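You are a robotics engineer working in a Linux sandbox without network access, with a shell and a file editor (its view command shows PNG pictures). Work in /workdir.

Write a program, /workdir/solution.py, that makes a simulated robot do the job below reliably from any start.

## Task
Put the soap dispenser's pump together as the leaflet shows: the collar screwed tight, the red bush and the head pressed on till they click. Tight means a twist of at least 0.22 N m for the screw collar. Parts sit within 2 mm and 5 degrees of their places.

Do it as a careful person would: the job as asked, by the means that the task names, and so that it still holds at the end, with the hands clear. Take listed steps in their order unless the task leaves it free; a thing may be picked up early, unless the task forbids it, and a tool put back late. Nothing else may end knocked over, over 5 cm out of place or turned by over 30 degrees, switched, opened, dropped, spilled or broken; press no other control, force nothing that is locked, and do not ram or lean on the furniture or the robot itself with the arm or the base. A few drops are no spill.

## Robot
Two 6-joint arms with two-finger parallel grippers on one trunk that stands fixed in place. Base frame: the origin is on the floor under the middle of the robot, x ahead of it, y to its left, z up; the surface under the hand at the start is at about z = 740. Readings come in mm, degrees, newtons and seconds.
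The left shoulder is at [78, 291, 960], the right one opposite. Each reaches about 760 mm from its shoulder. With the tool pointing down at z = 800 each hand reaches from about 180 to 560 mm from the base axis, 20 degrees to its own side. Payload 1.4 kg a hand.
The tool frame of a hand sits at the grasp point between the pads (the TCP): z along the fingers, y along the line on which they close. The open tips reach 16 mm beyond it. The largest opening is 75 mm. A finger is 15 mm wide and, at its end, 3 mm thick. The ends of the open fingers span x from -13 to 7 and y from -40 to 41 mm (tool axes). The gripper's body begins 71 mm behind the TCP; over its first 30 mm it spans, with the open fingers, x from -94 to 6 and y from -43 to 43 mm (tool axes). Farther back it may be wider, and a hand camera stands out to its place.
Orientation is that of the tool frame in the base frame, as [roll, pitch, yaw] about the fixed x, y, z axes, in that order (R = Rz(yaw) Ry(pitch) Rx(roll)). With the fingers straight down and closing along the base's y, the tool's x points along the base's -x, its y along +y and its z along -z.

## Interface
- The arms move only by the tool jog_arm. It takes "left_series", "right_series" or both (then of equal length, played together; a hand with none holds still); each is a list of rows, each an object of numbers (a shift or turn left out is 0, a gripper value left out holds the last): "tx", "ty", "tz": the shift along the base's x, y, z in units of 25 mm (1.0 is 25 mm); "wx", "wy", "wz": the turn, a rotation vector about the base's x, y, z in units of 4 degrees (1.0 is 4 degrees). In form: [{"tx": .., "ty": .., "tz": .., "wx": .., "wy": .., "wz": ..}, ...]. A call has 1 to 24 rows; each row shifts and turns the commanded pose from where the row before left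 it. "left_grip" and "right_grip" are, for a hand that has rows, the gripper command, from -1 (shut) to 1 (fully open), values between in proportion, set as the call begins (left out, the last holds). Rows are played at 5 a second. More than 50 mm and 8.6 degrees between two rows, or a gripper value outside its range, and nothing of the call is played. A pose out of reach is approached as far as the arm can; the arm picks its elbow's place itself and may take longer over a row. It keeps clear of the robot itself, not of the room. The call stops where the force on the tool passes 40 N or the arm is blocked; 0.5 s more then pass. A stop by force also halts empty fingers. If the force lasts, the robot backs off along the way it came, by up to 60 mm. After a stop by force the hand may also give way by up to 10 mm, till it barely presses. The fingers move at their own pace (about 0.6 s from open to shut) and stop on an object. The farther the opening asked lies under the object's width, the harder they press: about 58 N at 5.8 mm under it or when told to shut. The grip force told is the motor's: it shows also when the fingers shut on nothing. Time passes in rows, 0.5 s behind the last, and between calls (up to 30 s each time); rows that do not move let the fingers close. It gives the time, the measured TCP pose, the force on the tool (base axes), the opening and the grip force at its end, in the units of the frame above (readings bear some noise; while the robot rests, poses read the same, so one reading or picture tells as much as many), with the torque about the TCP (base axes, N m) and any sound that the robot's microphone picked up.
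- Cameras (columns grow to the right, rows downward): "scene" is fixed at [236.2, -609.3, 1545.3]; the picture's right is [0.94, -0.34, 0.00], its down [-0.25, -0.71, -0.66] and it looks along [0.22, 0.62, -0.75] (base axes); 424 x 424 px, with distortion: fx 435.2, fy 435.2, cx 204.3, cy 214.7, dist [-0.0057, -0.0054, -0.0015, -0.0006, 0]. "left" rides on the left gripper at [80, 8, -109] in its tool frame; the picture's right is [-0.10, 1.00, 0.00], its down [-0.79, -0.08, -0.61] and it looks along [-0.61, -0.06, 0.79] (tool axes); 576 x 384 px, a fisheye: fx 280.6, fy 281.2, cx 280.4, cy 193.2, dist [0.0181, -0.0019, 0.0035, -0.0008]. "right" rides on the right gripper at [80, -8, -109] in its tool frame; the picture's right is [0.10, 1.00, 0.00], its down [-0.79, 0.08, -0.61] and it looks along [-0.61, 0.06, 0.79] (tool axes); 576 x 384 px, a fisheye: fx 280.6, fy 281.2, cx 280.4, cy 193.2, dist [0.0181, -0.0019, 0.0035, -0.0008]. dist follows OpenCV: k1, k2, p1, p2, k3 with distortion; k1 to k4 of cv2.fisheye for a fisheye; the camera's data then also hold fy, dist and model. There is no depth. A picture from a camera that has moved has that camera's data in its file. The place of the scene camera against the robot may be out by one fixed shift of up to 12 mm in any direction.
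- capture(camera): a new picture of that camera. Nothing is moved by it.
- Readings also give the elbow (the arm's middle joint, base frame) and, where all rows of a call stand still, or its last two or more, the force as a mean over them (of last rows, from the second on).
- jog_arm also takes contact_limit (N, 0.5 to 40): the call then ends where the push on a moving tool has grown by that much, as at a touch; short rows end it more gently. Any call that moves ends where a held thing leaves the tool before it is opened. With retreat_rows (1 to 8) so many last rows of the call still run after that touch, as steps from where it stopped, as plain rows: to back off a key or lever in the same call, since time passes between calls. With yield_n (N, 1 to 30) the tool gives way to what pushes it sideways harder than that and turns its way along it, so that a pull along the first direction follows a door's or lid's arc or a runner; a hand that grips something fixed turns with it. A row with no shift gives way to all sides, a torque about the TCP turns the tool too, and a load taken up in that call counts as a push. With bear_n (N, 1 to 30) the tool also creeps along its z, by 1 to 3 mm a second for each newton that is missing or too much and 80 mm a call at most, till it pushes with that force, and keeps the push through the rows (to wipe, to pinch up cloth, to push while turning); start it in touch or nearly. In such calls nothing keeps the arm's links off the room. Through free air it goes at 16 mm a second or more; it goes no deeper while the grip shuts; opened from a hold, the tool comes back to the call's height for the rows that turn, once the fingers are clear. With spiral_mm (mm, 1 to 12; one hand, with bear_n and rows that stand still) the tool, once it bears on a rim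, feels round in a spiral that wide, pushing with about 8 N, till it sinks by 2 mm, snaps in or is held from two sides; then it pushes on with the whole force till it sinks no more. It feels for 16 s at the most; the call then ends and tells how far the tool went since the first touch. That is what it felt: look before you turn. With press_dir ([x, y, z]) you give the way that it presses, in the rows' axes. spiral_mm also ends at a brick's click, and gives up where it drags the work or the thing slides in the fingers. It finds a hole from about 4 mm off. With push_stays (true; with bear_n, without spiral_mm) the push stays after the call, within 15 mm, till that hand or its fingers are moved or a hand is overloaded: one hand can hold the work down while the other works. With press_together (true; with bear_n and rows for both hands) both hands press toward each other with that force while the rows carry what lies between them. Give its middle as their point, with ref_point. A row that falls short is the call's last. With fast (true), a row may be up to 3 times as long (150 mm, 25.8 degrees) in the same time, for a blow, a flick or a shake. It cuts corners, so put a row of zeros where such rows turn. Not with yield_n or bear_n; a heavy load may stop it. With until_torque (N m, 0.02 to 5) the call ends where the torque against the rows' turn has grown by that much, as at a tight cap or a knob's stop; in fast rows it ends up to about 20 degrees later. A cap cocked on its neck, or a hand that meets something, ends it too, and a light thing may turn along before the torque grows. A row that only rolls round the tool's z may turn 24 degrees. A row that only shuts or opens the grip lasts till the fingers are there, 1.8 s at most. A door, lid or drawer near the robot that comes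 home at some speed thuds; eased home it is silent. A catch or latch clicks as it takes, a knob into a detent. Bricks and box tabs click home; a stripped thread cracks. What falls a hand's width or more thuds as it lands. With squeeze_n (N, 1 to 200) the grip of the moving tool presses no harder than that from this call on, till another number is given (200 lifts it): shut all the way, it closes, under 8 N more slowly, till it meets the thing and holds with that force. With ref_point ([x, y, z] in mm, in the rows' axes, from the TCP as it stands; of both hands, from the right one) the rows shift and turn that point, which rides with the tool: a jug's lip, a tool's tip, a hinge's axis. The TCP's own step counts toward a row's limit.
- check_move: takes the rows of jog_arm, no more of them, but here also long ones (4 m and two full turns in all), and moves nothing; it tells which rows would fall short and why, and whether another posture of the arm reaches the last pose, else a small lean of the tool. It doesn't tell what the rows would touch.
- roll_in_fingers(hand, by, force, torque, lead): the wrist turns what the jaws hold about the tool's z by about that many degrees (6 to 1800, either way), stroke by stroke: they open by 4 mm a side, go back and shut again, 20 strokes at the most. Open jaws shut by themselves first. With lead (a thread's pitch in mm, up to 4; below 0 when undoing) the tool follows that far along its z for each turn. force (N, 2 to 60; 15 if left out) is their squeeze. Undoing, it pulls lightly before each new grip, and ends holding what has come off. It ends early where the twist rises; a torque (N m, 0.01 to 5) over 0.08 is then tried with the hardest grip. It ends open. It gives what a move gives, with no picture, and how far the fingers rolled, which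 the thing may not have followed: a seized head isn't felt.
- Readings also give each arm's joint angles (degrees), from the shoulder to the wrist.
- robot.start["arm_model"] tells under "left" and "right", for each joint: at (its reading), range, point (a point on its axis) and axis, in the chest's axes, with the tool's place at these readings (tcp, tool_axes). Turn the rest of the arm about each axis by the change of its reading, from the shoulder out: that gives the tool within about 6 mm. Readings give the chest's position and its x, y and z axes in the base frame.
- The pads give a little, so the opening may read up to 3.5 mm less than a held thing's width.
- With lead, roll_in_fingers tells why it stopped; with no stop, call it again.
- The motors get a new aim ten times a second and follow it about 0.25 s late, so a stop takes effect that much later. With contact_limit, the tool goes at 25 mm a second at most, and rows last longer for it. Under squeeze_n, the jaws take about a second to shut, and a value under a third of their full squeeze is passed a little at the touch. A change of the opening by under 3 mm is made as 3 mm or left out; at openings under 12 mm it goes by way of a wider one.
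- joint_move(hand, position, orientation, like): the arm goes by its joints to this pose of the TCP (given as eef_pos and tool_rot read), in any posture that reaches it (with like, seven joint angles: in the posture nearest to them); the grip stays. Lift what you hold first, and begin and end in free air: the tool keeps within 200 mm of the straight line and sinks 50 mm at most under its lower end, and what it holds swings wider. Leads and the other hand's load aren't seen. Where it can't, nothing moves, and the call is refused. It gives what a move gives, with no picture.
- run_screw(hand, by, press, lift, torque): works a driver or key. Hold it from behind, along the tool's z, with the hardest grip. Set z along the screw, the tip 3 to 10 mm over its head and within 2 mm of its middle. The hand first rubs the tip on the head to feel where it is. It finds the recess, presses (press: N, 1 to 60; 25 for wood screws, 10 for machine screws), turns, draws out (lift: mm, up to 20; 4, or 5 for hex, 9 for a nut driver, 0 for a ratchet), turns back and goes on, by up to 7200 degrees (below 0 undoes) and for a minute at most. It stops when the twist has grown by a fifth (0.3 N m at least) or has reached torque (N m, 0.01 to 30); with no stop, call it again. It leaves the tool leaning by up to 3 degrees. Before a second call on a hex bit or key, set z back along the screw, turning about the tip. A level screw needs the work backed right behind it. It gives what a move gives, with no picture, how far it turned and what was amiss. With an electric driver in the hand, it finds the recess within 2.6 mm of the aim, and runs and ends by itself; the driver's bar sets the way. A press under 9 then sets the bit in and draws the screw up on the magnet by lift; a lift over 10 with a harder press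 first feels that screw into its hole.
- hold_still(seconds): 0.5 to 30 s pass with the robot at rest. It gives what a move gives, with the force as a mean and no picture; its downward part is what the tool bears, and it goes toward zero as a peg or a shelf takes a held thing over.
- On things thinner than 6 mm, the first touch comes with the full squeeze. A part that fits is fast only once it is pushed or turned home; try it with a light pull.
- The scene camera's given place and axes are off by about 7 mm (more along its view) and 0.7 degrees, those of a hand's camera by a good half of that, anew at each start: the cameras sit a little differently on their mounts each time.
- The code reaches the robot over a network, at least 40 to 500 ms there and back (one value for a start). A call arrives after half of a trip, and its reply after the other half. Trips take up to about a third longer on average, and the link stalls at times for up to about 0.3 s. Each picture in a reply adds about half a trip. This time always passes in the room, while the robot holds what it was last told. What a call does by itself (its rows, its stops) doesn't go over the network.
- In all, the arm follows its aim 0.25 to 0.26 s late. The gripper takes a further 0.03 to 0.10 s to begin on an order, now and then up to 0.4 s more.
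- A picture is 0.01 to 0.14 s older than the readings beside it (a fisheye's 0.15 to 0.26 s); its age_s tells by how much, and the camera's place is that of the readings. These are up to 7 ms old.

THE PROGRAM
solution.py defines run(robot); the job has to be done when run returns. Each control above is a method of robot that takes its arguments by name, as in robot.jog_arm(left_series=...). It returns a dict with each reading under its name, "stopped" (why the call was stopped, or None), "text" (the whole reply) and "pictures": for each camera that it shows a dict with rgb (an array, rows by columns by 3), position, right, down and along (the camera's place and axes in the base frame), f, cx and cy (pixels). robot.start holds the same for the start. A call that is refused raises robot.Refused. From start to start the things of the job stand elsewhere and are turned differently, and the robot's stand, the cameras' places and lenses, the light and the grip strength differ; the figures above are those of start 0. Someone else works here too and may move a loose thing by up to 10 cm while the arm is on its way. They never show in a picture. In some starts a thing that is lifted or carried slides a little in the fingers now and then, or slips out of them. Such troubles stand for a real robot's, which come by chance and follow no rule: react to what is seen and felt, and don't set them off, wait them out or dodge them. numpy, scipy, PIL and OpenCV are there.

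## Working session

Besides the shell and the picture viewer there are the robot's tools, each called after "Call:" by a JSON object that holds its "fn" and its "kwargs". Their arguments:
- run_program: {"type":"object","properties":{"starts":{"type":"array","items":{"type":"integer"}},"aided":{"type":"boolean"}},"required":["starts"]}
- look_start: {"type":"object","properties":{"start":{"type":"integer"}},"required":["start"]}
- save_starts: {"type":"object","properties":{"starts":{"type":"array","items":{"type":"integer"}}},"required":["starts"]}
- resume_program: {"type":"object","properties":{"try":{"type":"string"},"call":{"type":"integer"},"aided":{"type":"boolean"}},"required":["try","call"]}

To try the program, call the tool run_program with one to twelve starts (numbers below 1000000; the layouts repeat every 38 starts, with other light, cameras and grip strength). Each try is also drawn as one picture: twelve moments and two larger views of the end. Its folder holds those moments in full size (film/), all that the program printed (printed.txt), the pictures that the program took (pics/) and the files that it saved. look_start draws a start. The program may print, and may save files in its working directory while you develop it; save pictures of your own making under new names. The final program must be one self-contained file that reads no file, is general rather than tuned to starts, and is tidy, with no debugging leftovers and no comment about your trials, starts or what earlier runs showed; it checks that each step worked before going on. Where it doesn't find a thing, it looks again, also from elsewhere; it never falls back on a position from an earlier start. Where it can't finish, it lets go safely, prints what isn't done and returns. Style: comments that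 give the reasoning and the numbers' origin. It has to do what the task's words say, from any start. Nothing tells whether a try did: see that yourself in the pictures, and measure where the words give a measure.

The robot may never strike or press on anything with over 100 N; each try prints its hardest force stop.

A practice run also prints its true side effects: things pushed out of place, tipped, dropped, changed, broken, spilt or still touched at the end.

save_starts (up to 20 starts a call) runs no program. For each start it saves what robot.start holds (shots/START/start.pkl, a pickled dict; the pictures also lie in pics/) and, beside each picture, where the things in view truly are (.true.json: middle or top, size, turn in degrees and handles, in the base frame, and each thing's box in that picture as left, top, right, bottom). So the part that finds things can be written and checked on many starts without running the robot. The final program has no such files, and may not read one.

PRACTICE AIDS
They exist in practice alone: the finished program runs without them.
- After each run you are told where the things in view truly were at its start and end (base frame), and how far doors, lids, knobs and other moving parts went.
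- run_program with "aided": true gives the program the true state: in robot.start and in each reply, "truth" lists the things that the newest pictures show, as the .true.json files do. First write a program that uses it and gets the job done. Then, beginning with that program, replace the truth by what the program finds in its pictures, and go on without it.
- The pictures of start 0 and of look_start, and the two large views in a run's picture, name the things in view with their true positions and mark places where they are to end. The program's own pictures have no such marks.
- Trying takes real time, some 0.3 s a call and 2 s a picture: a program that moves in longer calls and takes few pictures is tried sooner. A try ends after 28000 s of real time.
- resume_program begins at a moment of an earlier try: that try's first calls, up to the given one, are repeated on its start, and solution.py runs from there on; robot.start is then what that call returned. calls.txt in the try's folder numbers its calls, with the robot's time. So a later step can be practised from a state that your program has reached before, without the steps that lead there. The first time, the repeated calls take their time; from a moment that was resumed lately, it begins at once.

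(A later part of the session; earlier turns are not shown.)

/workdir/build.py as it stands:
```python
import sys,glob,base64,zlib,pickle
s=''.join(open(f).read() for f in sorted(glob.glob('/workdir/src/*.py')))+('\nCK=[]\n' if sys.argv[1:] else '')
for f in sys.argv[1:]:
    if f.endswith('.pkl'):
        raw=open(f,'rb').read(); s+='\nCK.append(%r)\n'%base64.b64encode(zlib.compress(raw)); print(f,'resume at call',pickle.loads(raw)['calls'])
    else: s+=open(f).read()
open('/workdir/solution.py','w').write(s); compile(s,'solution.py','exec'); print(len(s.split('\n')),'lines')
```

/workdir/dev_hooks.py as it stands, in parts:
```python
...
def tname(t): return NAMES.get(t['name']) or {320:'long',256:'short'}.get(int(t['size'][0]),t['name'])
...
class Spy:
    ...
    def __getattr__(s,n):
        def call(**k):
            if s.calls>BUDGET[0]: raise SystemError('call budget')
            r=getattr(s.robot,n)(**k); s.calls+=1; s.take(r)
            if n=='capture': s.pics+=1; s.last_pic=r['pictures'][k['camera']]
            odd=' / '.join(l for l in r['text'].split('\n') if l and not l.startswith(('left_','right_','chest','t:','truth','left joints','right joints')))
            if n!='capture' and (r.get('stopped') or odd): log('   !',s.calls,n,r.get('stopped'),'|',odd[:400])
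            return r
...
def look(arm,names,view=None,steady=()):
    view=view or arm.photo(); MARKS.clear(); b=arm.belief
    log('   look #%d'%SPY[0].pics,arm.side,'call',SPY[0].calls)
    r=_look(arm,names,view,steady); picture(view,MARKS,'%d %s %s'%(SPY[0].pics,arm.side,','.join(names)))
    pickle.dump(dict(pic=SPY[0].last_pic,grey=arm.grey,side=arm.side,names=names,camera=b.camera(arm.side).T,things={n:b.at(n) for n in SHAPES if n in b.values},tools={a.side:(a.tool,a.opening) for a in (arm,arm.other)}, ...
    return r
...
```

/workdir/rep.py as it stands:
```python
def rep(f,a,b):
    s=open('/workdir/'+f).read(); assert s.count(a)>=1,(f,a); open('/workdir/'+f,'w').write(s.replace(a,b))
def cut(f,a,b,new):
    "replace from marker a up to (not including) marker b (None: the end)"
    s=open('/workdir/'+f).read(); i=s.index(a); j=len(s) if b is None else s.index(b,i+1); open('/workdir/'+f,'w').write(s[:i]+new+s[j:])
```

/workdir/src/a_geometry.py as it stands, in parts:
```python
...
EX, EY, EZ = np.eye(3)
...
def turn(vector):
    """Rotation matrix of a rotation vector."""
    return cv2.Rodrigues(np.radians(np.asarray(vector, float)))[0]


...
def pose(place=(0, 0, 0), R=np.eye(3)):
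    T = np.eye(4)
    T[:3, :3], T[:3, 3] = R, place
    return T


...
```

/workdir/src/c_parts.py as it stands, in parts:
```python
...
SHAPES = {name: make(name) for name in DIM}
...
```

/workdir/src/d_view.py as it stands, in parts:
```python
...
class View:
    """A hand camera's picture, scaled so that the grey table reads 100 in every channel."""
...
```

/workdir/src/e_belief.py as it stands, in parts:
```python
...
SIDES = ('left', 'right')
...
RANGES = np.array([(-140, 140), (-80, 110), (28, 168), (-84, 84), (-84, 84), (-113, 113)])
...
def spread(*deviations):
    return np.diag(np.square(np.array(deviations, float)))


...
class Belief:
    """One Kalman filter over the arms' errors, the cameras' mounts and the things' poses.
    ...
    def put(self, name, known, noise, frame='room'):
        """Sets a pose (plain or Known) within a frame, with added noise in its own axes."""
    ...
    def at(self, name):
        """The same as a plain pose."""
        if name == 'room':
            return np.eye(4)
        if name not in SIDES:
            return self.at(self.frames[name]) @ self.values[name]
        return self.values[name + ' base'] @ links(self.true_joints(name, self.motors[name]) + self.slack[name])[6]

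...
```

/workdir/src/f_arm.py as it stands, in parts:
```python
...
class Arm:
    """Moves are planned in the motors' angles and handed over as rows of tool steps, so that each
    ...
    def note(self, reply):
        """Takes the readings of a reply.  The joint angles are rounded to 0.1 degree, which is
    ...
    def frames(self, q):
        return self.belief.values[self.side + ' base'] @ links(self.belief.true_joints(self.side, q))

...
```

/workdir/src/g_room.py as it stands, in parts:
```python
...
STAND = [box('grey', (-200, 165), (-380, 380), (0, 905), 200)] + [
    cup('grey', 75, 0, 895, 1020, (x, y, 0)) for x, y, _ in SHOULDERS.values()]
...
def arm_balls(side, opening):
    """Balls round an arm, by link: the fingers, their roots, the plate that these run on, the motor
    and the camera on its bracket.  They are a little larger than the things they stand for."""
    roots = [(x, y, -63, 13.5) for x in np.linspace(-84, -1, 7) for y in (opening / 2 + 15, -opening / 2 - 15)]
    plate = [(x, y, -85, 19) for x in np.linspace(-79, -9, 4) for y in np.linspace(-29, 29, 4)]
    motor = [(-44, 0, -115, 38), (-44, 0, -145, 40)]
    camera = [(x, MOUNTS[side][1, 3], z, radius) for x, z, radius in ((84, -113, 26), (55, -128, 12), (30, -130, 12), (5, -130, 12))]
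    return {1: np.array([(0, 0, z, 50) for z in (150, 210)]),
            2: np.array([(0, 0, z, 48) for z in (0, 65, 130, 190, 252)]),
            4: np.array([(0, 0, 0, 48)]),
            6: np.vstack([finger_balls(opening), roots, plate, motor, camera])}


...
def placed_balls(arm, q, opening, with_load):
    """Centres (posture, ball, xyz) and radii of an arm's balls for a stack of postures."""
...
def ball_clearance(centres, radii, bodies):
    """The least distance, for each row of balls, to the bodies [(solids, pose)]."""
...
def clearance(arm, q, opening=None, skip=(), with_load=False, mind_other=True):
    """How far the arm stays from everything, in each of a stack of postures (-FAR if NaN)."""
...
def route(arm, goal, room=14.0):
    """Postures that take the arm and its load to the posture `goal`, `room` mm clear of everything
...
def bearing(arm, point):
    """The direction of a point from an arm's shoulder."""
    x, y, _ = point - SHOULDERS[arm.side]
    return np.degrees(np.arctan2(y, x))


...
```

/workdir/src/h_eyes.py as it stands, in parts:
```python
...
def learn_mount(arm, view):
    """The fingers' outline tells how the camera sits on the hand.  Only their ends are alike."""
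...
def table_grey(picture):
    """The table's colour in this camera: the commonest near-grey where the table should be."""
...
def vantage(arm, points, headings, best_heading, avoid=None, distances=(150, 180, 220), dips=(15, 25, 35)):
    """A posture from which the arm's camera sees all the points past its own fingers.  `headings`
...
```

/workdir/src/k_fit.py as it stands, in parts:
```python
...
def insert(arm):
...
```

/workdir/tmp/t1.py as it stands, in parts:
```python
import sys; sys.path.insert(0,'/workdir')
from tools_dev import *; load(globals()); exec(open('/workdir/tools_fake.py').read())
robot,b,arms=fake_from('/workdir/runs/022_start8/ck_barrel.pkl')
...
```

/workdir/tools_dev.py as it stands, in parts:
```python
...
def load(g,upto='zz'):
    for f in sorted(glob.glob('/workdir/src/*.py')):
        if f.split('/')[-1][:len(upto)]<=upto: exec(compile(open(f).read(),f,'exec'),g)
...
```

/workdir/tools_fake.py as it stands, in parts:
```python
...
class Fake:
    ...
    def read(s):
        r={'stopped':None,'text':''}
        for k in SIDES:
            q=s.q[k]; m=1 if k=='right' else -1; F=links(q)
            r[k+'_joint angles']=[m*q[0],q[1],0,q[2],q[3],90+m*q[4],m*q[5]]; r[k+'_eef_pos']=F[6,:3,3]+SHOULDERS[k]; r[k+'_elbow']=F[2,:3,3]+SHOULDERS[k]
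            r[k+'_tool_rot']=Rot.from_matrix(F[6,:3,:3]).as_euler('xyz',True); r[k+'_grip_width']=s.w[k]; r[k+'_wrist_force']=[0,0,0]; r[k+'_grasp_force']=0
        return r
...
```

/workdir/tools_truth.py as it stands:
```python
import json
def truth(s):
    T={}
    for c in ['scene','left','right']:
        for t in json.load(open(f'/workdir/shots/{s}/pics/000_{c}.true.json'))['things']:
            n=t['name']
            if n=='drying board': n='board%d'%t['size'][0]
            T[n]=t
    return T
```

Call:
{"fn": "run_program", "kwargs": {"starts": [0,1,3,6,10,11,12,13,14,19,21,22], "aided": true}}

```text
start 0: the program ran to its end; ended at 103 s after 56 calls; force stops 0; side effects: none; picture: runs/039_start0/film.png
truly, at the start (base frame, mm): soap dispenser middle [618.0, 87.0, 811.0], turned -103.0 degrees; seal ring middle [526.0, -128.0, 745.0], turned 159.0 degrees; pump barrel middle [580.0, 164.0, 780.0], turned 156.0 degrees; dip tube middle [408.0, -378.0, 789.0], turned -97.0 degrees; valve ball middle [420.0, 132.0, 746.0], turned -92.0 degrees; pump spring middle [603.0, 9.0, 758.0], turned -142.0 degrees; pump piston middle [416.0, -314.0, 785.0], turned -97.0 degrees; guide bush middle [486.0, 36.0, 747.0], turned -81.0 degrees; screw collar middle [415.0, -6.0, 751.0], turned 142.0 degrees; pump head middle [595.0, 241.0, 753.0], turned 43.0 degrees; drying board middle [495.0, 200.0, 771.0], turned -92.0 degrees; drying board middle [423.0, -251.0, 777.0], turned -97.0 degrees
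truly, at the end (base frame, mm): soap dispenser middle [618.0, 87.0, 811.0], turned -103.0 degrees; seal ring middle [526.0, -128.0, 745.0], turned 159.0 degrees; pump barrel middle [580.0, 164.0, 780.0], turned 156.0 degrees; dip tube middle [408.0, -378.0, 789.0], turned -97.0 degrees; valve ball middle [420.0, 132.0, 746.0], turned -92.0 degrees; pump spring middle [603.0, 9.0, 758.0], turned -142.0 degrees; pump piston middle [416.0, -314.0, 785.0], turned -97.0 degrees; guide bush middle [486.0, 36.0, 747.0], turned -81.0 degrees; screw collar middle [415.0, -6.0, 751.0], turned 142.0 degrees; pump head middle [595.0, 241.0, 753.0], turned 43.0 degrees; drying board middle [423.0, -251.0, 777.0], turned -97.0 degrees; drying board middle [495.0, 200.0, 771.0], turned -92.0 degrees

start 1: the program ran to its end; ended at 64 s after 36 calls; force stops 0; side effects: none; picture: runs/039_start1/film.png
truly, at the start (base frame, mm): soap dispenser middle [536.0, -88.0, 811.0], turned 104.0 degrees; seal ring middle [415.0, -260.0, 745.0], turned 90.0 degrees; pump barrel middle [422.0, 190.0, 780.0], turned 82.0 degrees; dip tube middle [565.0, -455.0, 789.0], turned -81.0 degrees; valve ball middle [477.0, 236.0, 758.0], turned -40.0 degrees; pump spring middle [589.0, -171.0, 748.0], turned -79.0 degrees; pump piston middle [555.0, -392.0, 785.0], turned -81.0 degrees; guide bush middle [603.0, 91.0, 750.0], turned 106.0 degrees; screw collar middle [428.0, -159.0, 751.0], turned 37.0 degrees; pump head middle [497.0, 86.0, 765.0], turned -118.0 degrees; drying board middle [544.0, -329.0, 777.0], turned -81.0 degrees
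truly, at the end (base frame, mm): soap dispenser middle [536.0, -88.0, 811.0], turned 104.0 degrees; seal ring middle [415.0, -260.0, 745.0], turned 90.0 degrees; pump barrel middle [422.0, 190.0, 780.0], turned 82.0 degrees; dip tube middle [565.0, -455.0, 789.0], turned -81.0 degrees; valve ball middle [477.0, 236.0, 758.0], turned -40.0 degrees; pump piston middle [555.0, -392.0, 785.0], turned -81.0 degrees; guide bush middle [603.0, 91.0, 750.0], turned 106.0 degrees; screw collar middle [428.0, -159.0, 751.0], turned 37.0 degrees; pump head middle [497.0, 86.0, 765.0], turned -118.0 degrees; drying board middle [531.0, 134.0, 771.0], turned -77.0 degrees; drying board middle [544.0, -329.0, 777.0], turned -81.0 degrees
FAILED k(a,['long','short','bottle'],v)
    ~~~~~~^^^^^
  File "solution.py", line 1089, in travel
    raise Trouble('no free way for the %s arm' % arm.side)
<run_path>.Trouble: no free way for the left arm

start 3: the program ran to its end; ended at 94 s after 56 calls; force stops 0; side effects: none; picture: runs/039_start3/film.png
truly, at the start (base frame, mm): soap dispenser middle [424.0, -28.0, 811.0], turned -1.0 degrees; seal ring middle [441.0, -348.0, 745.0], turned -166.0 degrees; pump barrel middle [602.0, 233.0, 780.0], turned 160.0 degrees; dip tube middle [521.0, -360.0, 789.0], turned -102.0 degrees; valve ball middle [415.0, 174.0, 746.0], turned 150.0 degrees; pump spring middle [563.0, -478.0, 758.0], turned 155.0 degrees; pump piston middle [534.0, -298.0, 785.0], turned -102.0 degrees; guide bush middle [579.0, 62.0, 747.0], turned -105.0 degrees; screw collar middle [503.0, -161.0, 759.0], turned -134.0 degrees; pump head middle [603.0, -4.0, 753.0], turned 9.0 degrees; drying board middle [503.0, 162.0, 771.0],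 turned -88.0 degrees
truly, at the end (base frame, mm): soap dispenser middle [424.0, -28.0, 811.0], turned -1.0 degrees; seal ring middle [441.0, -348.0, 745.0], turned -166.0 degrees; pump barrel middle [602.0, 233.0, 780.0], turned 160.0 degrees; dip tube middle [521.0, -360.0, 789.0], turned -102.0 degrees; valve ball middle [415.0, 174.0, 746.0], turned 150.0 degrees; pump spring middle [563.0, -478.0, 758.0], turned 155.0 degrees; pump piston middle [534.0, -298.0, 785.0], turned -102.0 degrees; guide bush middle [579.0, 62.0, 747.0], turned -105.0 degrees; screw collar middle [503.0, -161.0, 759.0], turned -134.0 degrees; pump head middle [603.0, -4.0, 753.0], turned 9.0 degrees; drying board middle [547.0, -235.0, 777.0], turned -102.0 degrees; drying board middle [503.0, 162.0, 771.0], turned -88.0 degrees

start 6: the program ran to its end; ended at 114 s after 56 calls; force stops 0; side effects: none; picture: runs/039_start6/film.png
truly, at the start (base frame, mm): soap dispenser middle [439.0, 6.0, 811.0], turned -78.0 degrees; seal ring middle [526.0, 15.0, 745.0], turned -110.0 degrees; pump barrel middle [590.0, 377.0, 753.0], turned 99.0 degrees; dip tube middle [449.0, -371.0, 789.0], turned -91.0 degrees; valve ball middle [536.0, 73.0, 746.0], turned 144.0 degrees; pump spring middle [544.0, -374.0, 758.0], turned -140.0 degrees; pump piston middle [450.0, -307.0, 785.0], turned -91.0 degrees; guide bush middle [398.0, 118.0, 759.0], turned 3.0 degrees; screw collar middle [351.0, -197.0, 751.0], turned -149.0 degrees; pump head middle [348.0, -118.0, 753.0], turned -32.0 degrees; drying board middle [451.0, -243.0, 777.0], turned -91.0 degrees; drying board middle [464.0, 233.0, 771.0], turned -103.0 degrees
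truly, at the end (base frame, mm): soap dispenser middle [439.0, 6.0, 811.0], turned -78.0 degrees; seal ring middle [526.0, 15.0, 745.0], turned -110.0 degrees; pump barrel middle [590.0, 377.0, 753.0], turned 99.0 degrees; dip tube middle [449.0, -371.0, 789.0], turned -91.0 degrees; valve ball middle [536.0, 73.0, 746.0], turned 144.0 degrees; pump spring middle [544.0, -374.0, 758.0], turned -140.0 degrees; pump piston middle [450.0, -307.0, 785.0], turned -91.0 degrees; guide bush middle [398.0, 118.0, 759.0], turned 3.0 degrees; screw collar middle [351.0, -197.0, 751.0], turned -149.0 degrees; pump head middle [348.0, -118.0, 753.0], turned -32.0 degrees; drying board middle [451.0, -243.0, 777.0], turned -91.0 degrees; drying board middle [464.0, 233.0, 771.0], turned -103.0 degrees

start 10: the program ran to its end; ended at 92 s after 56 calls; force stops 0; side effects: none; picture: runs/039_start10/film.png
truly, at the start (base frame, mm): soap dispenser middle [456.0, 7.0, 811.0], turned 126.0 degrees; seal ring middle [373.0, -322.0, 754.0], turned 79.0 degrees; pump barrel middle [370.0, 263.0, 780.0], turned -23.0 degrees; dip tube middle [419.0, -358.0, 789.0], turned -96.0 degrees; pump spring middle [538.0, -299.0, 758.0], turned -84.0 degrees; pump piston middle [426.0, -294.0, 785.0], turned -96.0 degrees; guide bush middle [428.0, 377.0, 747.0], turned -164.0 degrees; screw collar middle [496.0, -180.0, 759.0], turned -87.0 degrees; pump head middle [350.0, 38.0, 753.0], turned -101.0 degrees; drying board middle [431.0, 213.0, 771.0], turned -95.0 degrees; drying board middle [432.0, -230.0, 777.0], turned -96.0 degrees
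truly, at the end (base frame, mm): soap dispenser middle [456.0, 7.0, 811.0], turned 126.0 degrees; seal ring middle [373.0, -322.0, 754.0], turned 79.0 degrees; pump barrel middle [370.0, 263.0, 780.0], turned -23.0 degrees; dip tube middle [419.0, -358.0, 789.0], turned -96.0 degrees; valve ball middle [518.0, 197.0, 746.0], turned 178.0 degrees; pump spring middle [538.0, -299.0, 758.0], turned -84.0 degrees; pump piston middle [426.0, -294.0, 785.0], turned -96.0 degrees; guide bush middle [428.0, 377.0, 747.0], turned -164.0 degrees; screw collar middle [496.0, -180.0, 759.0], turned -87.0 degrees; pump head middle [350.0, 38.0, 753.0], turned -101.0 degrees; drying board middle [432.0, -230.0, 777.0], turned -96.0 degrees; drying board middle [431.0, 213.0, 771.0], turned -95.0 degrees

start 11: the program ran to its end; ended at 94 s after 56 calls; force stops 0; side effects: none; picture: runs/039_start11/film.png
truly, at the start (base frame, mm): soap dispenser middle [395.0, -52.0, 811.0], turned -170.0 degrees; seal ring middle [597.0, -441.0, 745.0], turned 37.0 degrees; pump barrel middle [647.0, 138.0, 780.0], turned 159.0 degrees; dip tube middle [554.0, -344.0, 789.0], turned -92.0 degrees; valve ball middle [641.0, 210.0, 746.0], turned 26.0 degrees; pump spring middle [476.0, -100.0, 758.0], turned 11.0 degrees; pump piston middle [556.0, -280.0, 785.0], turned -92.0 degrees; guide bush middle [647.0, 278.0, 747.0], turned -141.0 degrees; screw collar middle [452.0, -246.0, 751.0], turned -88.0 degrees; pump head middle [448.0, 136.0, 762.0], turned 3.0 degrees; drying board middle [486.0, 144.0, 771.0], turned -59.0 degrees
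truly, at the end (base frame, mm): soap dispenser middle [395.0, -52.0, 811.0], turned -170.0 degrees; seal ring middle [597.0, -441.0, 745.0], turned 37.0 degrees; pump barrel middle [647.0, 138.0, 780.0], turned 159.0 degrees; dip tube middle [554.0, -344.0, 789.0], turned -92.0 degrees; valve ball middle [641.0, 210.0, 746.0], turned 26.0 degrees; pump spring middle [476.0, -100.0, 758.0], turned 11.0 degrees; pump piston middle [556.0, -280.0, 785.0], turned -92.0 degrees; guide bush middle [647.0, 278.0, 747.0], turned -141.0 degrees; screw collar middle [452.0, -246.0, 751.0], turned -88.0 degrees; pump head middle [448.0, 136.0, 762.0], turned 3.0 degrees; drying board middle [486.0, 144.0, 771.0], turned -59.0 degrees; drying board middle [559.0, -216.0, 777.0], turned -92.0 degrees

start 12: the program ran to its end; ended at 107 s after 56 calls; force stops 0; side effects: none; picture: runs/039_start12/film.png
truly, at the start (base frame, mm): soap dispenser middle [434.0, -225.0, 811.0], turned 63.0 degrees; seal ring middle [430.0, -341.0, 745.0], turned 134.0 degrees; pump barrel middle [577.0, 334.0, 753.0], turned 173.0 degrees; dip tube middle [602.0, -415.0, 789.0], turned -79.0 degrees; valve ball middle [598.0, 323.0, 746.0], turned 120.0 degrees; pump spring middle [550.0, -150.0, 770.0], turned 44.0 degrees; pump piston middle [589.0, -353.0, 785.0], turned -79.0 degrees; guide bush middle [454.0, 19.0, 747.0], turned -62.0 degrees; screw collar middle [464.0, 160.0, 751.0], turned 85.0 degrees; pump head middle [480.0, 91.0, 753.0], turned 1.0 degrees; drying board middle [577.0, -290.0, 777.0], turned -79.0 degrees
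truly, at the end (base frame, mm): soap dispenser middle [434.0, -225.0, 811.0], turned 63.0 degrees; seal ring middle [430.0, -341.0, 745.0], turned 134.0 degrees; pump barrel middle [577.0, 334.0, 753.0], turned 173.0 degrees; dip tube middle [602.0, -415.0, 789.0], turned -79.0 degrees; valve ball middle [598.0, 323.0, 746.0], turned 120.0 degrees; pump spring middle [550.0, -150.0, 770.0], turned 44.0 degrees; pump piston middle [589.0, -353.0, 785.0], turned -79.0 degrees; guide bush middle [454.0, 19.0, 747.0], turned -62.0 degrees; screw collar middle [420.0, 197.0, 751.0], turned 84.0 degrees; pump head middle [480.0, 91.0, 753.0], turned 1.0 degrees; drying board middle [577.0, -290.0, 777.0], turned -79.0 degrees; drying board middle [555.0, 150.0, 771.0], turned -90.0 degrees

start 13: the program ran to its end; ended at 109 s after 57 calls; force stops 0; side effects: none; picture: runs/039_start13/film.png
truly, at the start (base frame, mm): soap dispenser middle [432.0, 35.0, 811.0], turned 10.0 degrees; seal ring middle [555.0, 111.0, 745.0], turned 18.0 degrees; pump barrel middle [547.0, 370.0, 780.0], turned -111.0 degrees; dip tube middle [421.0, -309.0, 789.0], turned -81.0 degrees; valve ball middle [554.0, 214.0, 746.0], turned -44.0 degrees; pump spring middle [557.0, -221.0, 758.0], turned 101.0 degrees; pump piston middle [410.0, -246.0, 785.0], turned -81.0 degrees; guide bush middle [419.0, 329.0, 747.0], turned 23.0 degrees; screw collar middle [336.0, -26.0, 759.0], turned 82.0 degrees; pump head middle [314.0, 309.0, 753.0], turned 37.0 degrees; drying board middle [400.0, -182.0, 777.0], turned -81.0 degrees; drying board middle [361.0, 274.0, 771.0], turned -92.0 degrees
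truly, at the end (base frame, mm): soap dispenser middle [432.0, 35.0, 811.0], turned 10.0 degrees; seal ring middle [555.0, 111.0, 745.0], turned 18.0 degrees; pump barrel middle [547.0, 370.0, 780.0], turned -111.0 degrees; dip tube middle [421.0, -309.0, 789.0], turned -81.0 degrees; valve ball middle [554.0, 214.0, 746.0], turned -44.0 degrees; pump spring middle [557.0, -221.0, 758.0], turned 101.0 degrees; pump piston middle [410.0, -246.0, 785.0], turned -81.0 degrees; guide bush middle [419.0, 329.0, 747.0], turned 23.0 degrees; screw collar middle [336.0, -26.0, 759.0], turned 82.0 degrees; pump head middle [314.0, 309.0, 753.0], turned 37.0 degrees; drying board middle [361.0, 274.0, 771.0], turned -92.0 degrees; drying board middle [400.0, -182.0, 777.0], turned -81.0 degrees

start 14: the program ran to its end; ended at 43 s after 28 calls; force stops 0; side effects: none; picture: runs/039_start14/film.png
truly, at the start (base frame, mm): soap dispenser middle [532.0, -76.0, 811.0], turned 1.0 degrees; seal ring middle [449.0, -166.0, 751.0], turned 132.0 degrees; pump barrel middle [560.0, 131.0, 753.0], turned 85.0 degrees; dip tube middle [432.0, -459.0, 789.0], turned -83.0 degrees; valve ball middle [542.0, 19.0, 746.0], turned -9.0 degrees; pump spring middle [526.0, -494.0, 758.0], turned -123.0 degrees; pump piston middle [424.0, -395.0, 785.0], turned -83.0 degrees; guide bush middle [527.0, -6.0, 747.0], turned -54.0 degrees; screw collar middle [358.0, 76.0, 751.0], turned -21.0 degrees; pump head middle [375.0, -101.0, 753.0], turned -133.0 degrees; drying board middle [416.0, -332.0, 777.0], turned -83.0 degrees; drying board middle [451.0, 102.0, 771.0], turned -92.0 degrees
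truly, at the end (base frame, mm): soap dispenser middle [532.0, -76.0, 811.0], turned 1.0 degrees; seal ring middle [449.0, -166.0, 751.0], turned 132.0 degrees; pump barrel middle [560.0, 131.0, 753.0], turned 85.0 degrees; dip tube middle [432.0, -459.0, 789.0], turned -83.0 degrees; pump spring middle [526.0, -494.0, 758.0], turned -123.0 degrees; pump piston middle [424.0, -395.0, 785.0], turned -83.0 degrees; guide bush middle [527.0, -6.0, 747.0], turned -54.0 degrees; screw collar middle [358.0, 76.0, 751.0], turned -21.0 degrees; pump head middle [375.0, -101.0, 753.0], turned -133.0 degrees; drying board middle [416.0, -332.0, 777.0], turned -83.0 degrees; drying board middle [451.0, 102.0, 771.0], turned -92.0 degrees
FAILED k(a,['long','short','bottle'],v)
    ~~~~~~^^^^^
  File "solution.py", line 1089, in travel
    raise Trouble('no free way for the %s arm' % arm.side)
<run_path>.Trouble: no free way for the left arm

start 19: the program ran to its end; ended at 97 s after 56 calls; force stops 0; side effects: none; picture: runs/039_start19/film.png
truly, at the start (base frame, mm): soap dispenser middle [516.0, -1.0, 811.0], turned -123.0 degrees; seal ring middle [405.0, -180.0, 753.0], turned -147.0 degrees; pump barrel middle [382.0, 281.0, 780.0], turned 126.0 degrees; dip tube middle [455.0, -348.0, 789.0], turned -90.0 degrees; valve ball middle [516.0, 310.0, 746.0], turned -31.0 degrees; pump spring middle [492.0, -225.0, 770.0], turned 164.0 degrees; pump piston middle [455.0, -284.0, 785.0], turned -90.0 degrees; guide bush middle [536.0, 98.0, 747.0], turned 63.0 degrees; screw collar middle [551.0, -281.0, 751.0], turned 21.0 degrees; pump head middle [357.0, -60.0, 753.0], turned -155.0 degrees; drying board middle [351.0, 143.0, 771.0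], turned -103.0 degrees; drying board middle [455.0, -220.0, 777.0], turned -90.0 degrees
truly, at the end (base frame, mm): soap dispenser middle [516.0, -1.0, 811.0], turned -123.0 degrees; seal ring middle [405.0, -180.0, 753.0], turned -147.0 degrees; pump barrel middle [382.0, 281.0, 780.0], turned 126.0 degrees; dip tube middle [455.0, -348.0, 789.0], turned -90.0 degrees; valve ball middle [516.0, 310.0, 746.0], turned -31.0 degrees; pump spring middle [492.0, -225.0, 770.0], turned 164.0 degrees; pump piston middle [455.0, -284.0, 785.0], turned -90.0 degrees; guide bush middle [536.0, 98.0, 747.0], turned 63.0 degrees; screw collar middle [551.0, -281.0, 751.0], turned 21.0 degrees; pump head middle [347.0, -32.0, 753.0], turned -154.0 degrees; drying board middle [455.0, -220.0, 777.0], turned -90.0 degrees; drying board middle [351.0, 143.0, 771.0], turned -103.0 degrees

start 21: the program ran to its end; ended at 95 s after 56 calls; force stops 0; side effects: none; picture: runs/039_start21/film.png
truly, at the start (base frame, mm): soap dispenser middle [448.0, 74.0, 811.0], turned 59.0 degrees; seal ring middle [604.0, -224.0, 751.0], turned 9.0 degrees; pump barrel middle [551.0, 380.0, 780.0], turned 149.0 degrees; dip tube middle [538.0, -323.0, 789.0], turned -97.0 degrees; valve ball middle [648.0, 353.0, 746.0], turned -2.0 degrees; pump spring middle [651.0, -329.0, 758.0], turned 163.0 degrees; pump piston middle [545.0, -260.0, 785.0], turned -97.0 degrees; guide bush middle [632.0, -2.0, 747.0], turned 27.0 degrees; screw collar middle [478.0, -339.0, 758.0], turned 146.0 degrees; pump head middle [543.0, 210.0, 753.0], turned 160.0 degrees; drying board middle [597.0, 165.0, 771.0], turned -105.0 degrees
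truly, at the end (base frame, mm): soap dispenser middle [448.0, 74.0, 811.0], turned 59.0 degrees; seal ring middle [604.0, -224.0, 751.0], turned 9.0 degrees; pump barrel middle [551.0, 380.0, 780.0], turned 149.0 degrees; dip tube middle [538.0, -323.0, 789.0], turned -97.0 degrees; valve ball middle [648.0, 353.0, 746.0], turned -2.0 degrees; pump spring middle [651.0, -329.0, 758.0], turned 163.0 degrees; pump piston middle [545.0, -260.0, 785.0], turned -97.0 degrees; guide bush middle [632.0, -2.0, 747.0], turned 27.0 degrees; screw collar middle [478.0, -339.0, 758.0], turned 146.0 degrees; pump head middle [543.0, 210.0, 753.0], turned 160.0 degrees; drying board middle [553.0, -196.0, 777.0], turned -97.0 degrees; drying board middle [597.0, 165.0, 771.0], turned -105.0 degrees

start 22: the program ran to its end; ended at 38 s after 28 calls; force stops 0; side effects: none; picture: runs/039_start22/film.png
truly, at the start (base frame, mm): soap dispenser middle [568.0, 39.0, 811.0], turned -105.0 degrees; seal ring middle [458.0, -32.0, 752.0], turned 81.0 degrees; pump barrel middle [565.0, 113.0, 780.0], turned 118.0 degrees; dip tube middle [494.0, -313.0, 789.0], turned -72.0 degrees; pump spring middle [427.0, 147.0, 758.0], turned -33.0 degrees; pump piston middle [475.0, -252.0, 785.0], turned -72.0 degrees; guide bush middle [590.0, 238.0, 747.0], turned 81.0 degrees; screw collar middle [405.0, -232.0, 758.0], turned -136.0 degrees; pump head middle [581.0, 343.0, 753.0], turned 146.0 degrees; drying board middle [456.0, -191.0, 777.0], turned -72.0 degrees; drying board middle [505.0, 250.0, 771.0], turned -90.0 degrees
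truly, at the end (base frame, mm): soap dispenser middle [568.0, 39.0, 811.0], turned -105.0 degrees; seal ring middle [458.0, -32.0, 752.0], turned 81.0 degrees; pump barrel middle [565.0, 113.0, 780.0], turned 118.0 degrees; dip tube middle [494.0, -313.0, 789.0], turned -72.0 degrees; valve ball middle [529.0, 309.0, 758.0], turned -49.0 degrees; pump spring middle [427.0, 147.0, 758.0], turned -33.0 degrees; pump piston middle [475.0, -252.0, 785.0], turned -72.0 degrees; guide bush middle [590.0, 238.0, 747.0], turned 81.0 degrees; screw collar middle [405.0, -232.0, 758.0], turned -136.0 degrees; pump head middle [581.0, 343.0, 753.0], turned 146.0 degrees; drying board middle [456.0, -191.0, 777.0], turned -72.0 degrees; drying board middle [505.0, 250.0, 771.0], turned -90.0 degrees
FAILED k(a,['long','short','bottle'],v)
    ~~~~~~^^^^^
  File "solution.py", line 1089, in travel
    raise Trouble('no free way for the %s arm' % arm.side)
<run_path>.Trouble: no free way for the left arm
```

```bash
cd /workdir && for s in 1 14 22; do tail -n 22 runs/039_start$s/log.txt | grep -v "^ *File\|^ *[~^]" | cut -c1-200; tail -n 3 runs/039_start$s/calls.txt | cut -c1-200; done; cat > tools_rec.py <<'E'
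"offline replay of recorded runs; exec after load()"
import pickle,glob,cv2,json
from tools_truth import truth as start_truth
def records(d):
    rec=pickle.load(open(d+'/rec.pkl','rb'))
    for k,(n,r) in enumerate(rec):
        for c,p in r['pictures'].items():
            if c!='scene': p['rgb']=cv2.imread('%s/pics/%03d_%s.png'%(d,k,c))[:,:,::-1].copy()
    return rec
class Tape:
    def __init__(s,d): s.rec=records(d); s.start=s.rec[0][1]
def tape_world(d):
    robot=Tape(d); b=Belief(SHAPES); arms=[Arm(k,robot,b) for k in SIDES]; arms[0].other,arms[1].other=arms[1],arms[0]
    for a in arms: a.grey=table_grey(robot.start['pictures'][a.side])
    return robot,b,arms
def frames_of(robot,arms):
    "yields (arm, view, tag, truth) with the arms' readings brought up to date"
    T={}
    for n,r in robot.rec:
        for t in r.get('truth') or []: T[tname(t)]=t
        for a in arms:
            if a.side+'_joint angles' in r and (n=='jog_arm'):
                if abs(np.array(r[a.side+'_eef_pos'])-a.reply[a.side+'_eef_pos']).max()>.5: a.note(r)
        for a in arms:
            if a.side in r['pictures'] and n!='jog_arm': yield a,View(r['pictures'][a.side],a.grey),r.get('tag',n),dict(T)
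def all_truth(robot):
    T={}
    for n,r in robot.rec[::-1]:
        for t in r.get('truth') or []: T[tname(t)]=t
    return T
E
ls runs/039_start0/pics | head -12; python3 -c "
import pickle
r=pickle.load(open('/workdir/runs/039_start0/rec.pkl','rb'))
print([(k,n,list(d['pictures'])) for k,(n,d) in enumerate(r)][:12]); print(r[4][1].keys()); print(r[0][1]['truth'][0])"
```

```text
      fit short 122 share 0.97 surprise 2.4 [ 0.37 -0.6  -1.27 -0.3  -0.01  0.12]
      fit bottle 0 share 0.00 surprise inf [0. 0. 0. 0. 0. 0.]
      fit long 0 share 0.00 surprise inf [0. 0. 0. 0. 0. 0.]
      fit short 144 share 0.71 surprise 1.3 [-0.15 -0.12  0.99  0.15 -0.01  0.09]
      fit short* 144 share 0.66 surprise 1.0 [-0.16  0.16  0.72  0.28  0.09  0.2 ]
      fit bottle 0 share 0.00 surprise inf [0. 0. 0. 0. 0. 0.]
      fit long 32 share 0.95 surprise 0.7 [-0.32 -0.13 -0.94 -0.08  0.05  0.01]
      fit short 152 share 0.59 surprise 4.6 [ 1.31 -1.95  0.39  0.   -0.18 -0.27]
      fit short* 151 share 0.51 surprise 1.4 [ 2.01 -2.06  0.3   0.07 -0.39 -0.5 ]
      fit bottle 195 share 1.06 surprise 1.9 [-2.74  0.12 -1.14  0.69 -0.56  0.04]
Traceback (most recent call last):
<run_path>.Trouble: no free way for the left arm

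time 76.8178219795227 calls 36 cpu 13.06378125
34 60.2 s capture
35 63.8 s jog_arm
36 64.1 s capture
      fit long 327 share 0.94 surprise 4.3 [ 1.6  -3.8   1.31 -0.2  -0.08 -0.27]
      fit long* 323 share 0.94 surprise 2.1 [ 1.72 -4.03  1.56  0.07  0.03 -0.23]
      fit short 323 share 0.98 surprise 2.7 [-1.7  -0.47 -0.45 -0.29  0.14  0.09]
      fit bottle 250 share 1.00 surprise 0.8 [-0.42 -0.21 -0.17 -0.16  0.58 -0.22]
      fit long 19 share 0.89 surprise 1.2 [ 0.74  1.4   0.69  0.12 -0.05 -0.03]
      fit short 419 share 0.98 surprise 3.5 [-0.    0.07  0.27 -0.28  0.52  0.14]
      fit bottle 292 share 0.92 surprise 1.3 [-0.55 -0.88  0.83 -0.34  0.49  0.09]
      fit long 497 share 0.92 surprise 3.1 [ 0.89 -2.54 -0.06  0.29  0.13  0.06]
      fit short 366 share 0.96 surprise 2.5 [ 0.54 -0.89  0.33  0.03  0.18  0.03]
      fit bottle 241 share 0.96 surprise 0.9 [ 0.36 -0.01 -0.87 -0.01  0.64 -0.12]
Traceback (most recent call last):
<run_path>.Trouble: no free way for the left arm

time 63.74994373321533 calls 28 cpu 12.360661943
26 39.6 s jog_arm
27 39.8 s capture
28 42.5 s jog_arm
      fit bottle 113 share 0.89 surprise 1.1 [-11.27   1.    -5.09   0.05   1.34  -0.02]
      fit long 527 share 0.87 surprise 1.9 [-0.73 -0.73 -0.6  -0.08  0.35  0.04]
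      fit short 203 share 0.94 surprise 2.2 [-0.03 -0.69 -1.32 -0.18 -0.24  0.08]
      fit bottle 209 share 0.82 surprise 1.1 [-8.44  3.58 -7.56 -0.35 -0.5  -0.07]
      fit long 388 share 0.89 surprise 1.8 [-0.31 -0.45 -0.41 -0.26  0.21 -0.16]
      fit short 316 share 0.89 surprise 1.2 [ 0.02 -0.11 -0.04 -0.18 -0.06 -0.03]
      fit bottle 214 share 0.91 surprise 1.4 [-5.43  2.93 -6.82 -0.8  -0.46 -0.3 ]
      fit long 483 share 0.87 surprise 3.0 [-0.16 -1.82  0.31  0.06  0.17  0.13]
      fit short 175 share 0.92 surprise 1.9 [-0.28 -0.91  0.14 -0.06 -0.02 -0.08]
      fit bottle 143 share 0.80 surprise 0.7 [-3.96  4.11 -4.91 -0.21 -0.27  0.04]
Traceback (most recent call last):
<run_path>.Trouble: no free way for the left arm

time 62.30865979194641 calls 28 cpu 11.543991592
26 35.8 s jog_arm
27 35.9 s capture
28 38.4 s jog_arm
000_left.json
000_left.png
000_right.json
000_right.png
000_scene.json
000_scene.png
005_left.json
005_left.png
007_left.json
007_left.png
010_left.json
010_left.png
[(0, 'start', ['scene', 'right', 'left']), (1, 'jog_arm', []), (2, 'jog_arm', []), (3, 'jog_arm', []), (4, 'capture', ['left']), (5, 'jog_arm', []), (6, 'capture', ['left']), (7, 'jog_arm', []), (8, 'capture', ['left']), (9, 'jog_arm', []), (10, 'capture', ['left']), (11, 'jog_arm', [])]
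dict_keys(['stopped', 'taken', 'truth', 'pictures', 'tag'])
{'name': 'soap dispenser', 'centre': [618.0, 87.0, 811.0], 'size': [60.0, 60.0, 142.0], 'yaw': -103.0, 'tilt': 0, 'foot_top_z': [740.0, 882.0]}
```

```bash
cd /workdir && sed -i "s|%(d,k,c))|%(d,k+(k>0),c))|" tools_rec.py && cat > tmp/r1.py <<'E'
import sys; sys.path.insert(0,'/workdir')
import tools_dev; from tools_dev import *; tools_dev.load(globals()); exec(open('/workdir/tools_fake.py').read()); exec(open('/workdir/tools_rec.py').read())
def tp(t):
    n=tname(t); T=pose([*t['centre'][:2],t['foot_top_z'][0]],turn(t['yaw']*EZ))
    if n=='head': T=T@pose([0,13,0],turn(-90*EZ))
    if n=='leaflet': T=T@pose([0,-96,0],turn(90*EZ))
    return T
for s,ns in ((1,('bush','barrel','head','ball')),(14,('barrel',)),(22,('bush',))):
    robot,b,arms=tape_world('/workdir/runs/039_start%d'%s)
    for a,v,tag,T in frames_of(robot,arms): pass
    for n,t in T.items():
        if n in SHAPES: b.put(n,tp(t),spread(.6,.6,.1,.1,.1,.5))
    a=arms[0]; print(s,tag,a.q,clearance(a,a.q[None]),T['leaflet']['centre'])
    for n in ns:
        c=np.array(T[n]['centre'],float); own=bearing(a,c)
        for off in (-35,35):
            q=vantage(a,[c],own+np.arange(-60,61,15),own+off,distances=(200,230,260),dips=(40,50,60))
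            t0=time.time(); r=route(a,q); print('  ',n,off,q,clearance(a,q[None]),a.frames(q)[6,:3,3],None if r is None else len(r),time.time()-t0)
E
export OMP_NUM_THREADS=1; python3 tmp/r1.py
```

```text
[ WARN:0@0.912] global loadsave.cpp:275 findDecoder imread_('/workdir/runs/039_start1/pics/009_left.png'): can't open/read file: check file path/integrity
Traceback (most recent call last):
  File "/workdir/tmp/r1.py", line 9, in <module>
    robot,b,arms=tape_world('/workdir/runs/039_start%d'%s)
                 ~~~~~~~~~~^^^^^^^^^^^^^^^^^^^^^^^^^^^^^^^
  File "<string>", line 13, in tape_world
  File "<string>", line 11, in __init__
  File "<string>", line 8, in records
TypeError: 'NoneType' object is not subscriptable
```

```bash
cd /workdir && python3 - <<'E'
from rep import *
cut('tools_rec.py',"    for k,(n,r) in enumerate(rec):","    return rec",'''    files=iter([f for f in sorted(glob.glob(d+'/pics/*.png')) if '/000_' not in f])
    for k,(n,r) in enumerate(rec):
        for c,p in r['pictures'].items():
            if c!='scene': p['rgb']=cv2.imread(next(files) if k else '%s/pics/000_%s.png'%(d,c))[:,:,::-1].copy()
''')
E
export OMP_NUM_THREADS=1; python3 tmp/r1.py
```

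```text
1 barrel [-17.74  31.17 102.24  47.59   0.99 -29.61] [21.94] [775.0, -115.0, 873.0]
   bush -35 [-19.13  60.56  44.69  48.24  15.26  28.35] [27.02] [593.78  89.69 848.81] 3 0.4592764377593994
   bush 35 [-24.41  64.91  36.23  52.71 -15.88 -29.69] [31.11] [599.53  82.35 848.81] 3 0.3366124629974365
   barrel -35 [-17.62  29.68 103.52  46.63  -0.    29.28] [22.85] [382.98 219.99 824.21] 1 0.048940181732177734
   barrel 35 [-18.3   31.21 101.05  47.56  -0.   -31.39] [21.91] [376.52 171.2  824.21] 1 0.018531084060668945
   head -35 [-26.65  54.25  63.98  61.52  -0.    29.44] [22.33] [463.27 121.84 809.21] 3 0.38397955894470215
   head 35 [-27.17  56.53  59.67  63.54  -0.   -31.08] [21.72] [449.1   74.71 809.21] 2 0.2915523052215576
   ball -35 [ -5.98  21.86 109.    22.96  15.62  29.12] [24.79] [468.27 232.75 856.81] 2 0.17785000801086426
   ball 35 [-10.83  35.78  94.03  41.46  -5.27 -31.71] [19.78] [451.16 217.35 817.76] 2 0.21337580680847168
14 survey [  9.41  -7.65 101.64  70.69   2.43   8.99] [38.66] [737.0, -199.0, 873.0]
   barrel -35 [-19.19  69.74  36.71  73.26  -0.    29.49] [20.94] [521.93 162.18 797.21] 1 0.048148155212402344
   barrel 35 [-20.35  62.97  45.49  62.68  -5.2  -31.28] [18.49] [531.33 117.1  812.76] 1 0.04243159294128418
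22 survey [  9.07  -7.61 101.4   71.28   2.2    8.48] [38.67] [788.0, 2.0, 873.0]
   bush -35 [-6.53 62.21 48.34 60.46  4.98 29.76] [28.5] [560.48 250.01 806.76] 1 0.039141178131103516
   bush 35 [ -8.33  65.7   41.54  63.9   -5.2  -31.26] [31.92] [564.84 218.44 806.76] 1 0.03915691375732422
```

```bash
cd /workdir && cat > tmp/r1.py <<'E'
import sys; sys.path.insert(0,'/workdir')
import tools_dev; from tools_dev import *; tools_dev.load(globals()); exec(open('/workdir/tools_fake.py').read()); exec(open('/workdir/tools_rec.py').read())
def tp(t):
    n=tname(t); T=pose([*t['centre'][:2],t['foot_top_z'][0]],turn(t['yaw']*EZ))
    if n=='head': T=T@pose([0,13,0],turn(-90*EZ))
    if n=='leaflet': T=T@pose([0,-96,0],turn(90*EZ))
    return T
for s,ns in ((14,('barrel',)),(22,('bush',))):
    robot,b,arms=tape_world('/workdir/runs/039_start%d'%s)
    for a,v,tag,T in frames_of(robot,arms):
        for n,t in T.items():
            if n in SHAPES and n not in b.values: b.put(n,tp(t),spread(.6,.6,.1,.1,.1,.5))
        learn_mount(a,v)
        if tag!='start': look(a,[n for n in('long','short','bottle') if n in b.values],v)
    a=arms[0]; print(s,tag,a.q,clearance(a,a.q[None]),T['leaflet']['centre'],b.values['left joints'])
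    for n in ns:
        c=np.array(T[n]['centre'],float); own=bearing(a,c)
        for off in (-35,):
            q=vantage(a,[c],own+np.arange(-60,61,15),own+off,distances=(200,230,260),dips=(40,50,60))
            t0=time.time(); r=route(a,q); print('  ',n,off,q,clearance(a,q[None]),a.frames(q)[6,:3,3],None if r is None else len(r),time.time()-t0)
            Q=a.q+(q-a.q)*np.linspace(0,1,15)[:,None]; print(clearance(a,Q))
E
export OMP_NUM_THREADS=1; python3 tmp/r1.py
```

```text
14 survey [  9.41  -7.65 101.64  70.69   2.43   8.99] [40.] [737.0, -199.0, 873.0] [ 0.    0.37 -0.82 -3.75  0.55 -2.56  0.31 -0.13  0.24 -0.01  0.   -0.   -0.   -0.   -0.    0.  ]
   barrel -35 [-17.2   71.43  29.75  76.31   6.24  48.64] [16.96] [541.49 161.23 815.08] None 5.410039186477661
[40.   40.   40.   40.   37.57 32.99 27.05 19.98 13.6   8.76  5.94  5.5   7.51 11.73 16.96]
22 survey [  9.07  -7.61 101.4   71.28   2.2    8.48] [40.] [788.0, 2.0, 873.0] [ 0.32  0.62 -0.97 -4.01  0.48  2.31  0.21 -0.15  0.51 -0.05 -0.    0.   -0.   -0.01 -0.    0.01]
   bush -35 [-7.   72.08 32.04 71.81  4.31 27.4 ] [18.44] [560.05 245.14 798.19] None 5.324527025222778
[40.   40.   40.   40.   37.06 32.35 26.25 19.07 12.8   8.23  5.84  5.93  8.49 13.2  18.44]
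```

```bash
cd /workdir && cat >> tmp/r1.py <<'E'
            for Q in (a.q+(q-a.q)*np.linspace(0,1,15)[:,None], np.clip(q+np.linspace(0,20,11)[:,None]*[0,-1,0,1,0,0],*RANGES.T)):
                C,r=placed_balls(a,Q,75,False)
                for m in b.frames:
                    if m in SHAPES:
                        c=ball_clearance(C,r,[(SHAPES[m],b.at(m))])
                        if c.min()<20: print(m,c)
                print('stand',ball_clearance(C,r,[(STAND,np.eye(4))]).min(),'table',(C[...,2]-r).min()-740)
E
export OMP_NUM_THREADS=1; python3 tmp/r1.py
```

```text
14 survey [  9.41  -7.65 101.64  70.69   2.43   8.99] [40.] [737.0, -199.0, 873.0] [ 0.    0.37 -0.82 -3.75  0.55 -2.56  0.31 -0.13  0.24 -0.01  0.   -0.   -0.   -0.   -0.    0.  ]
   barrel -35 [-17.2   71.43  29.75  76.31   6.24  48.64] [16.96] [541.49 161.23 815.08] None 5.533462762832642
[40.   40.   40.   40.   37.57 32.99 27.05 19.98 13.6   8.76  5.94  5.5   7.51 11.73 16.96]
stand 5.502373408900333 table 58.422451043399974
stand 5.365983458237302 table 58.422451043399974
22 survey [  9.07  -7.61 101.4   71.28   2.2    8.48] [40.] [788.0, 2.0, 873.0] [ 0.32  0.62 -0.97 -4.01  0.48  2.31  0.21 -0.15  0.51 -0.05 -0.    0.   -0.   -0.01 -0.    0.01]
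   bush -35 [-7.   72.08 32.04 71.81  4.31 27.4 ] [18.44] [560.05 245.14 798.19] None 6.158748149871826
[40.   40.   40.   40.   37.06 32.35 26.25 19.07 12.8   8.23  5.84  5.93  8.49 13.2  18.44]
stand 5.836469428623907 table 41.534593334650936
stand 5.7956683138709195 table 41.534593334650936
```

```bash
cd /workdir && sed -i 's/for z in (150, 210)/for z in (180, 220)/' src/g_room.py && python3 build.py dev_hooks.py dev_setup.py exp10.py
```

```text
1806 lines
```

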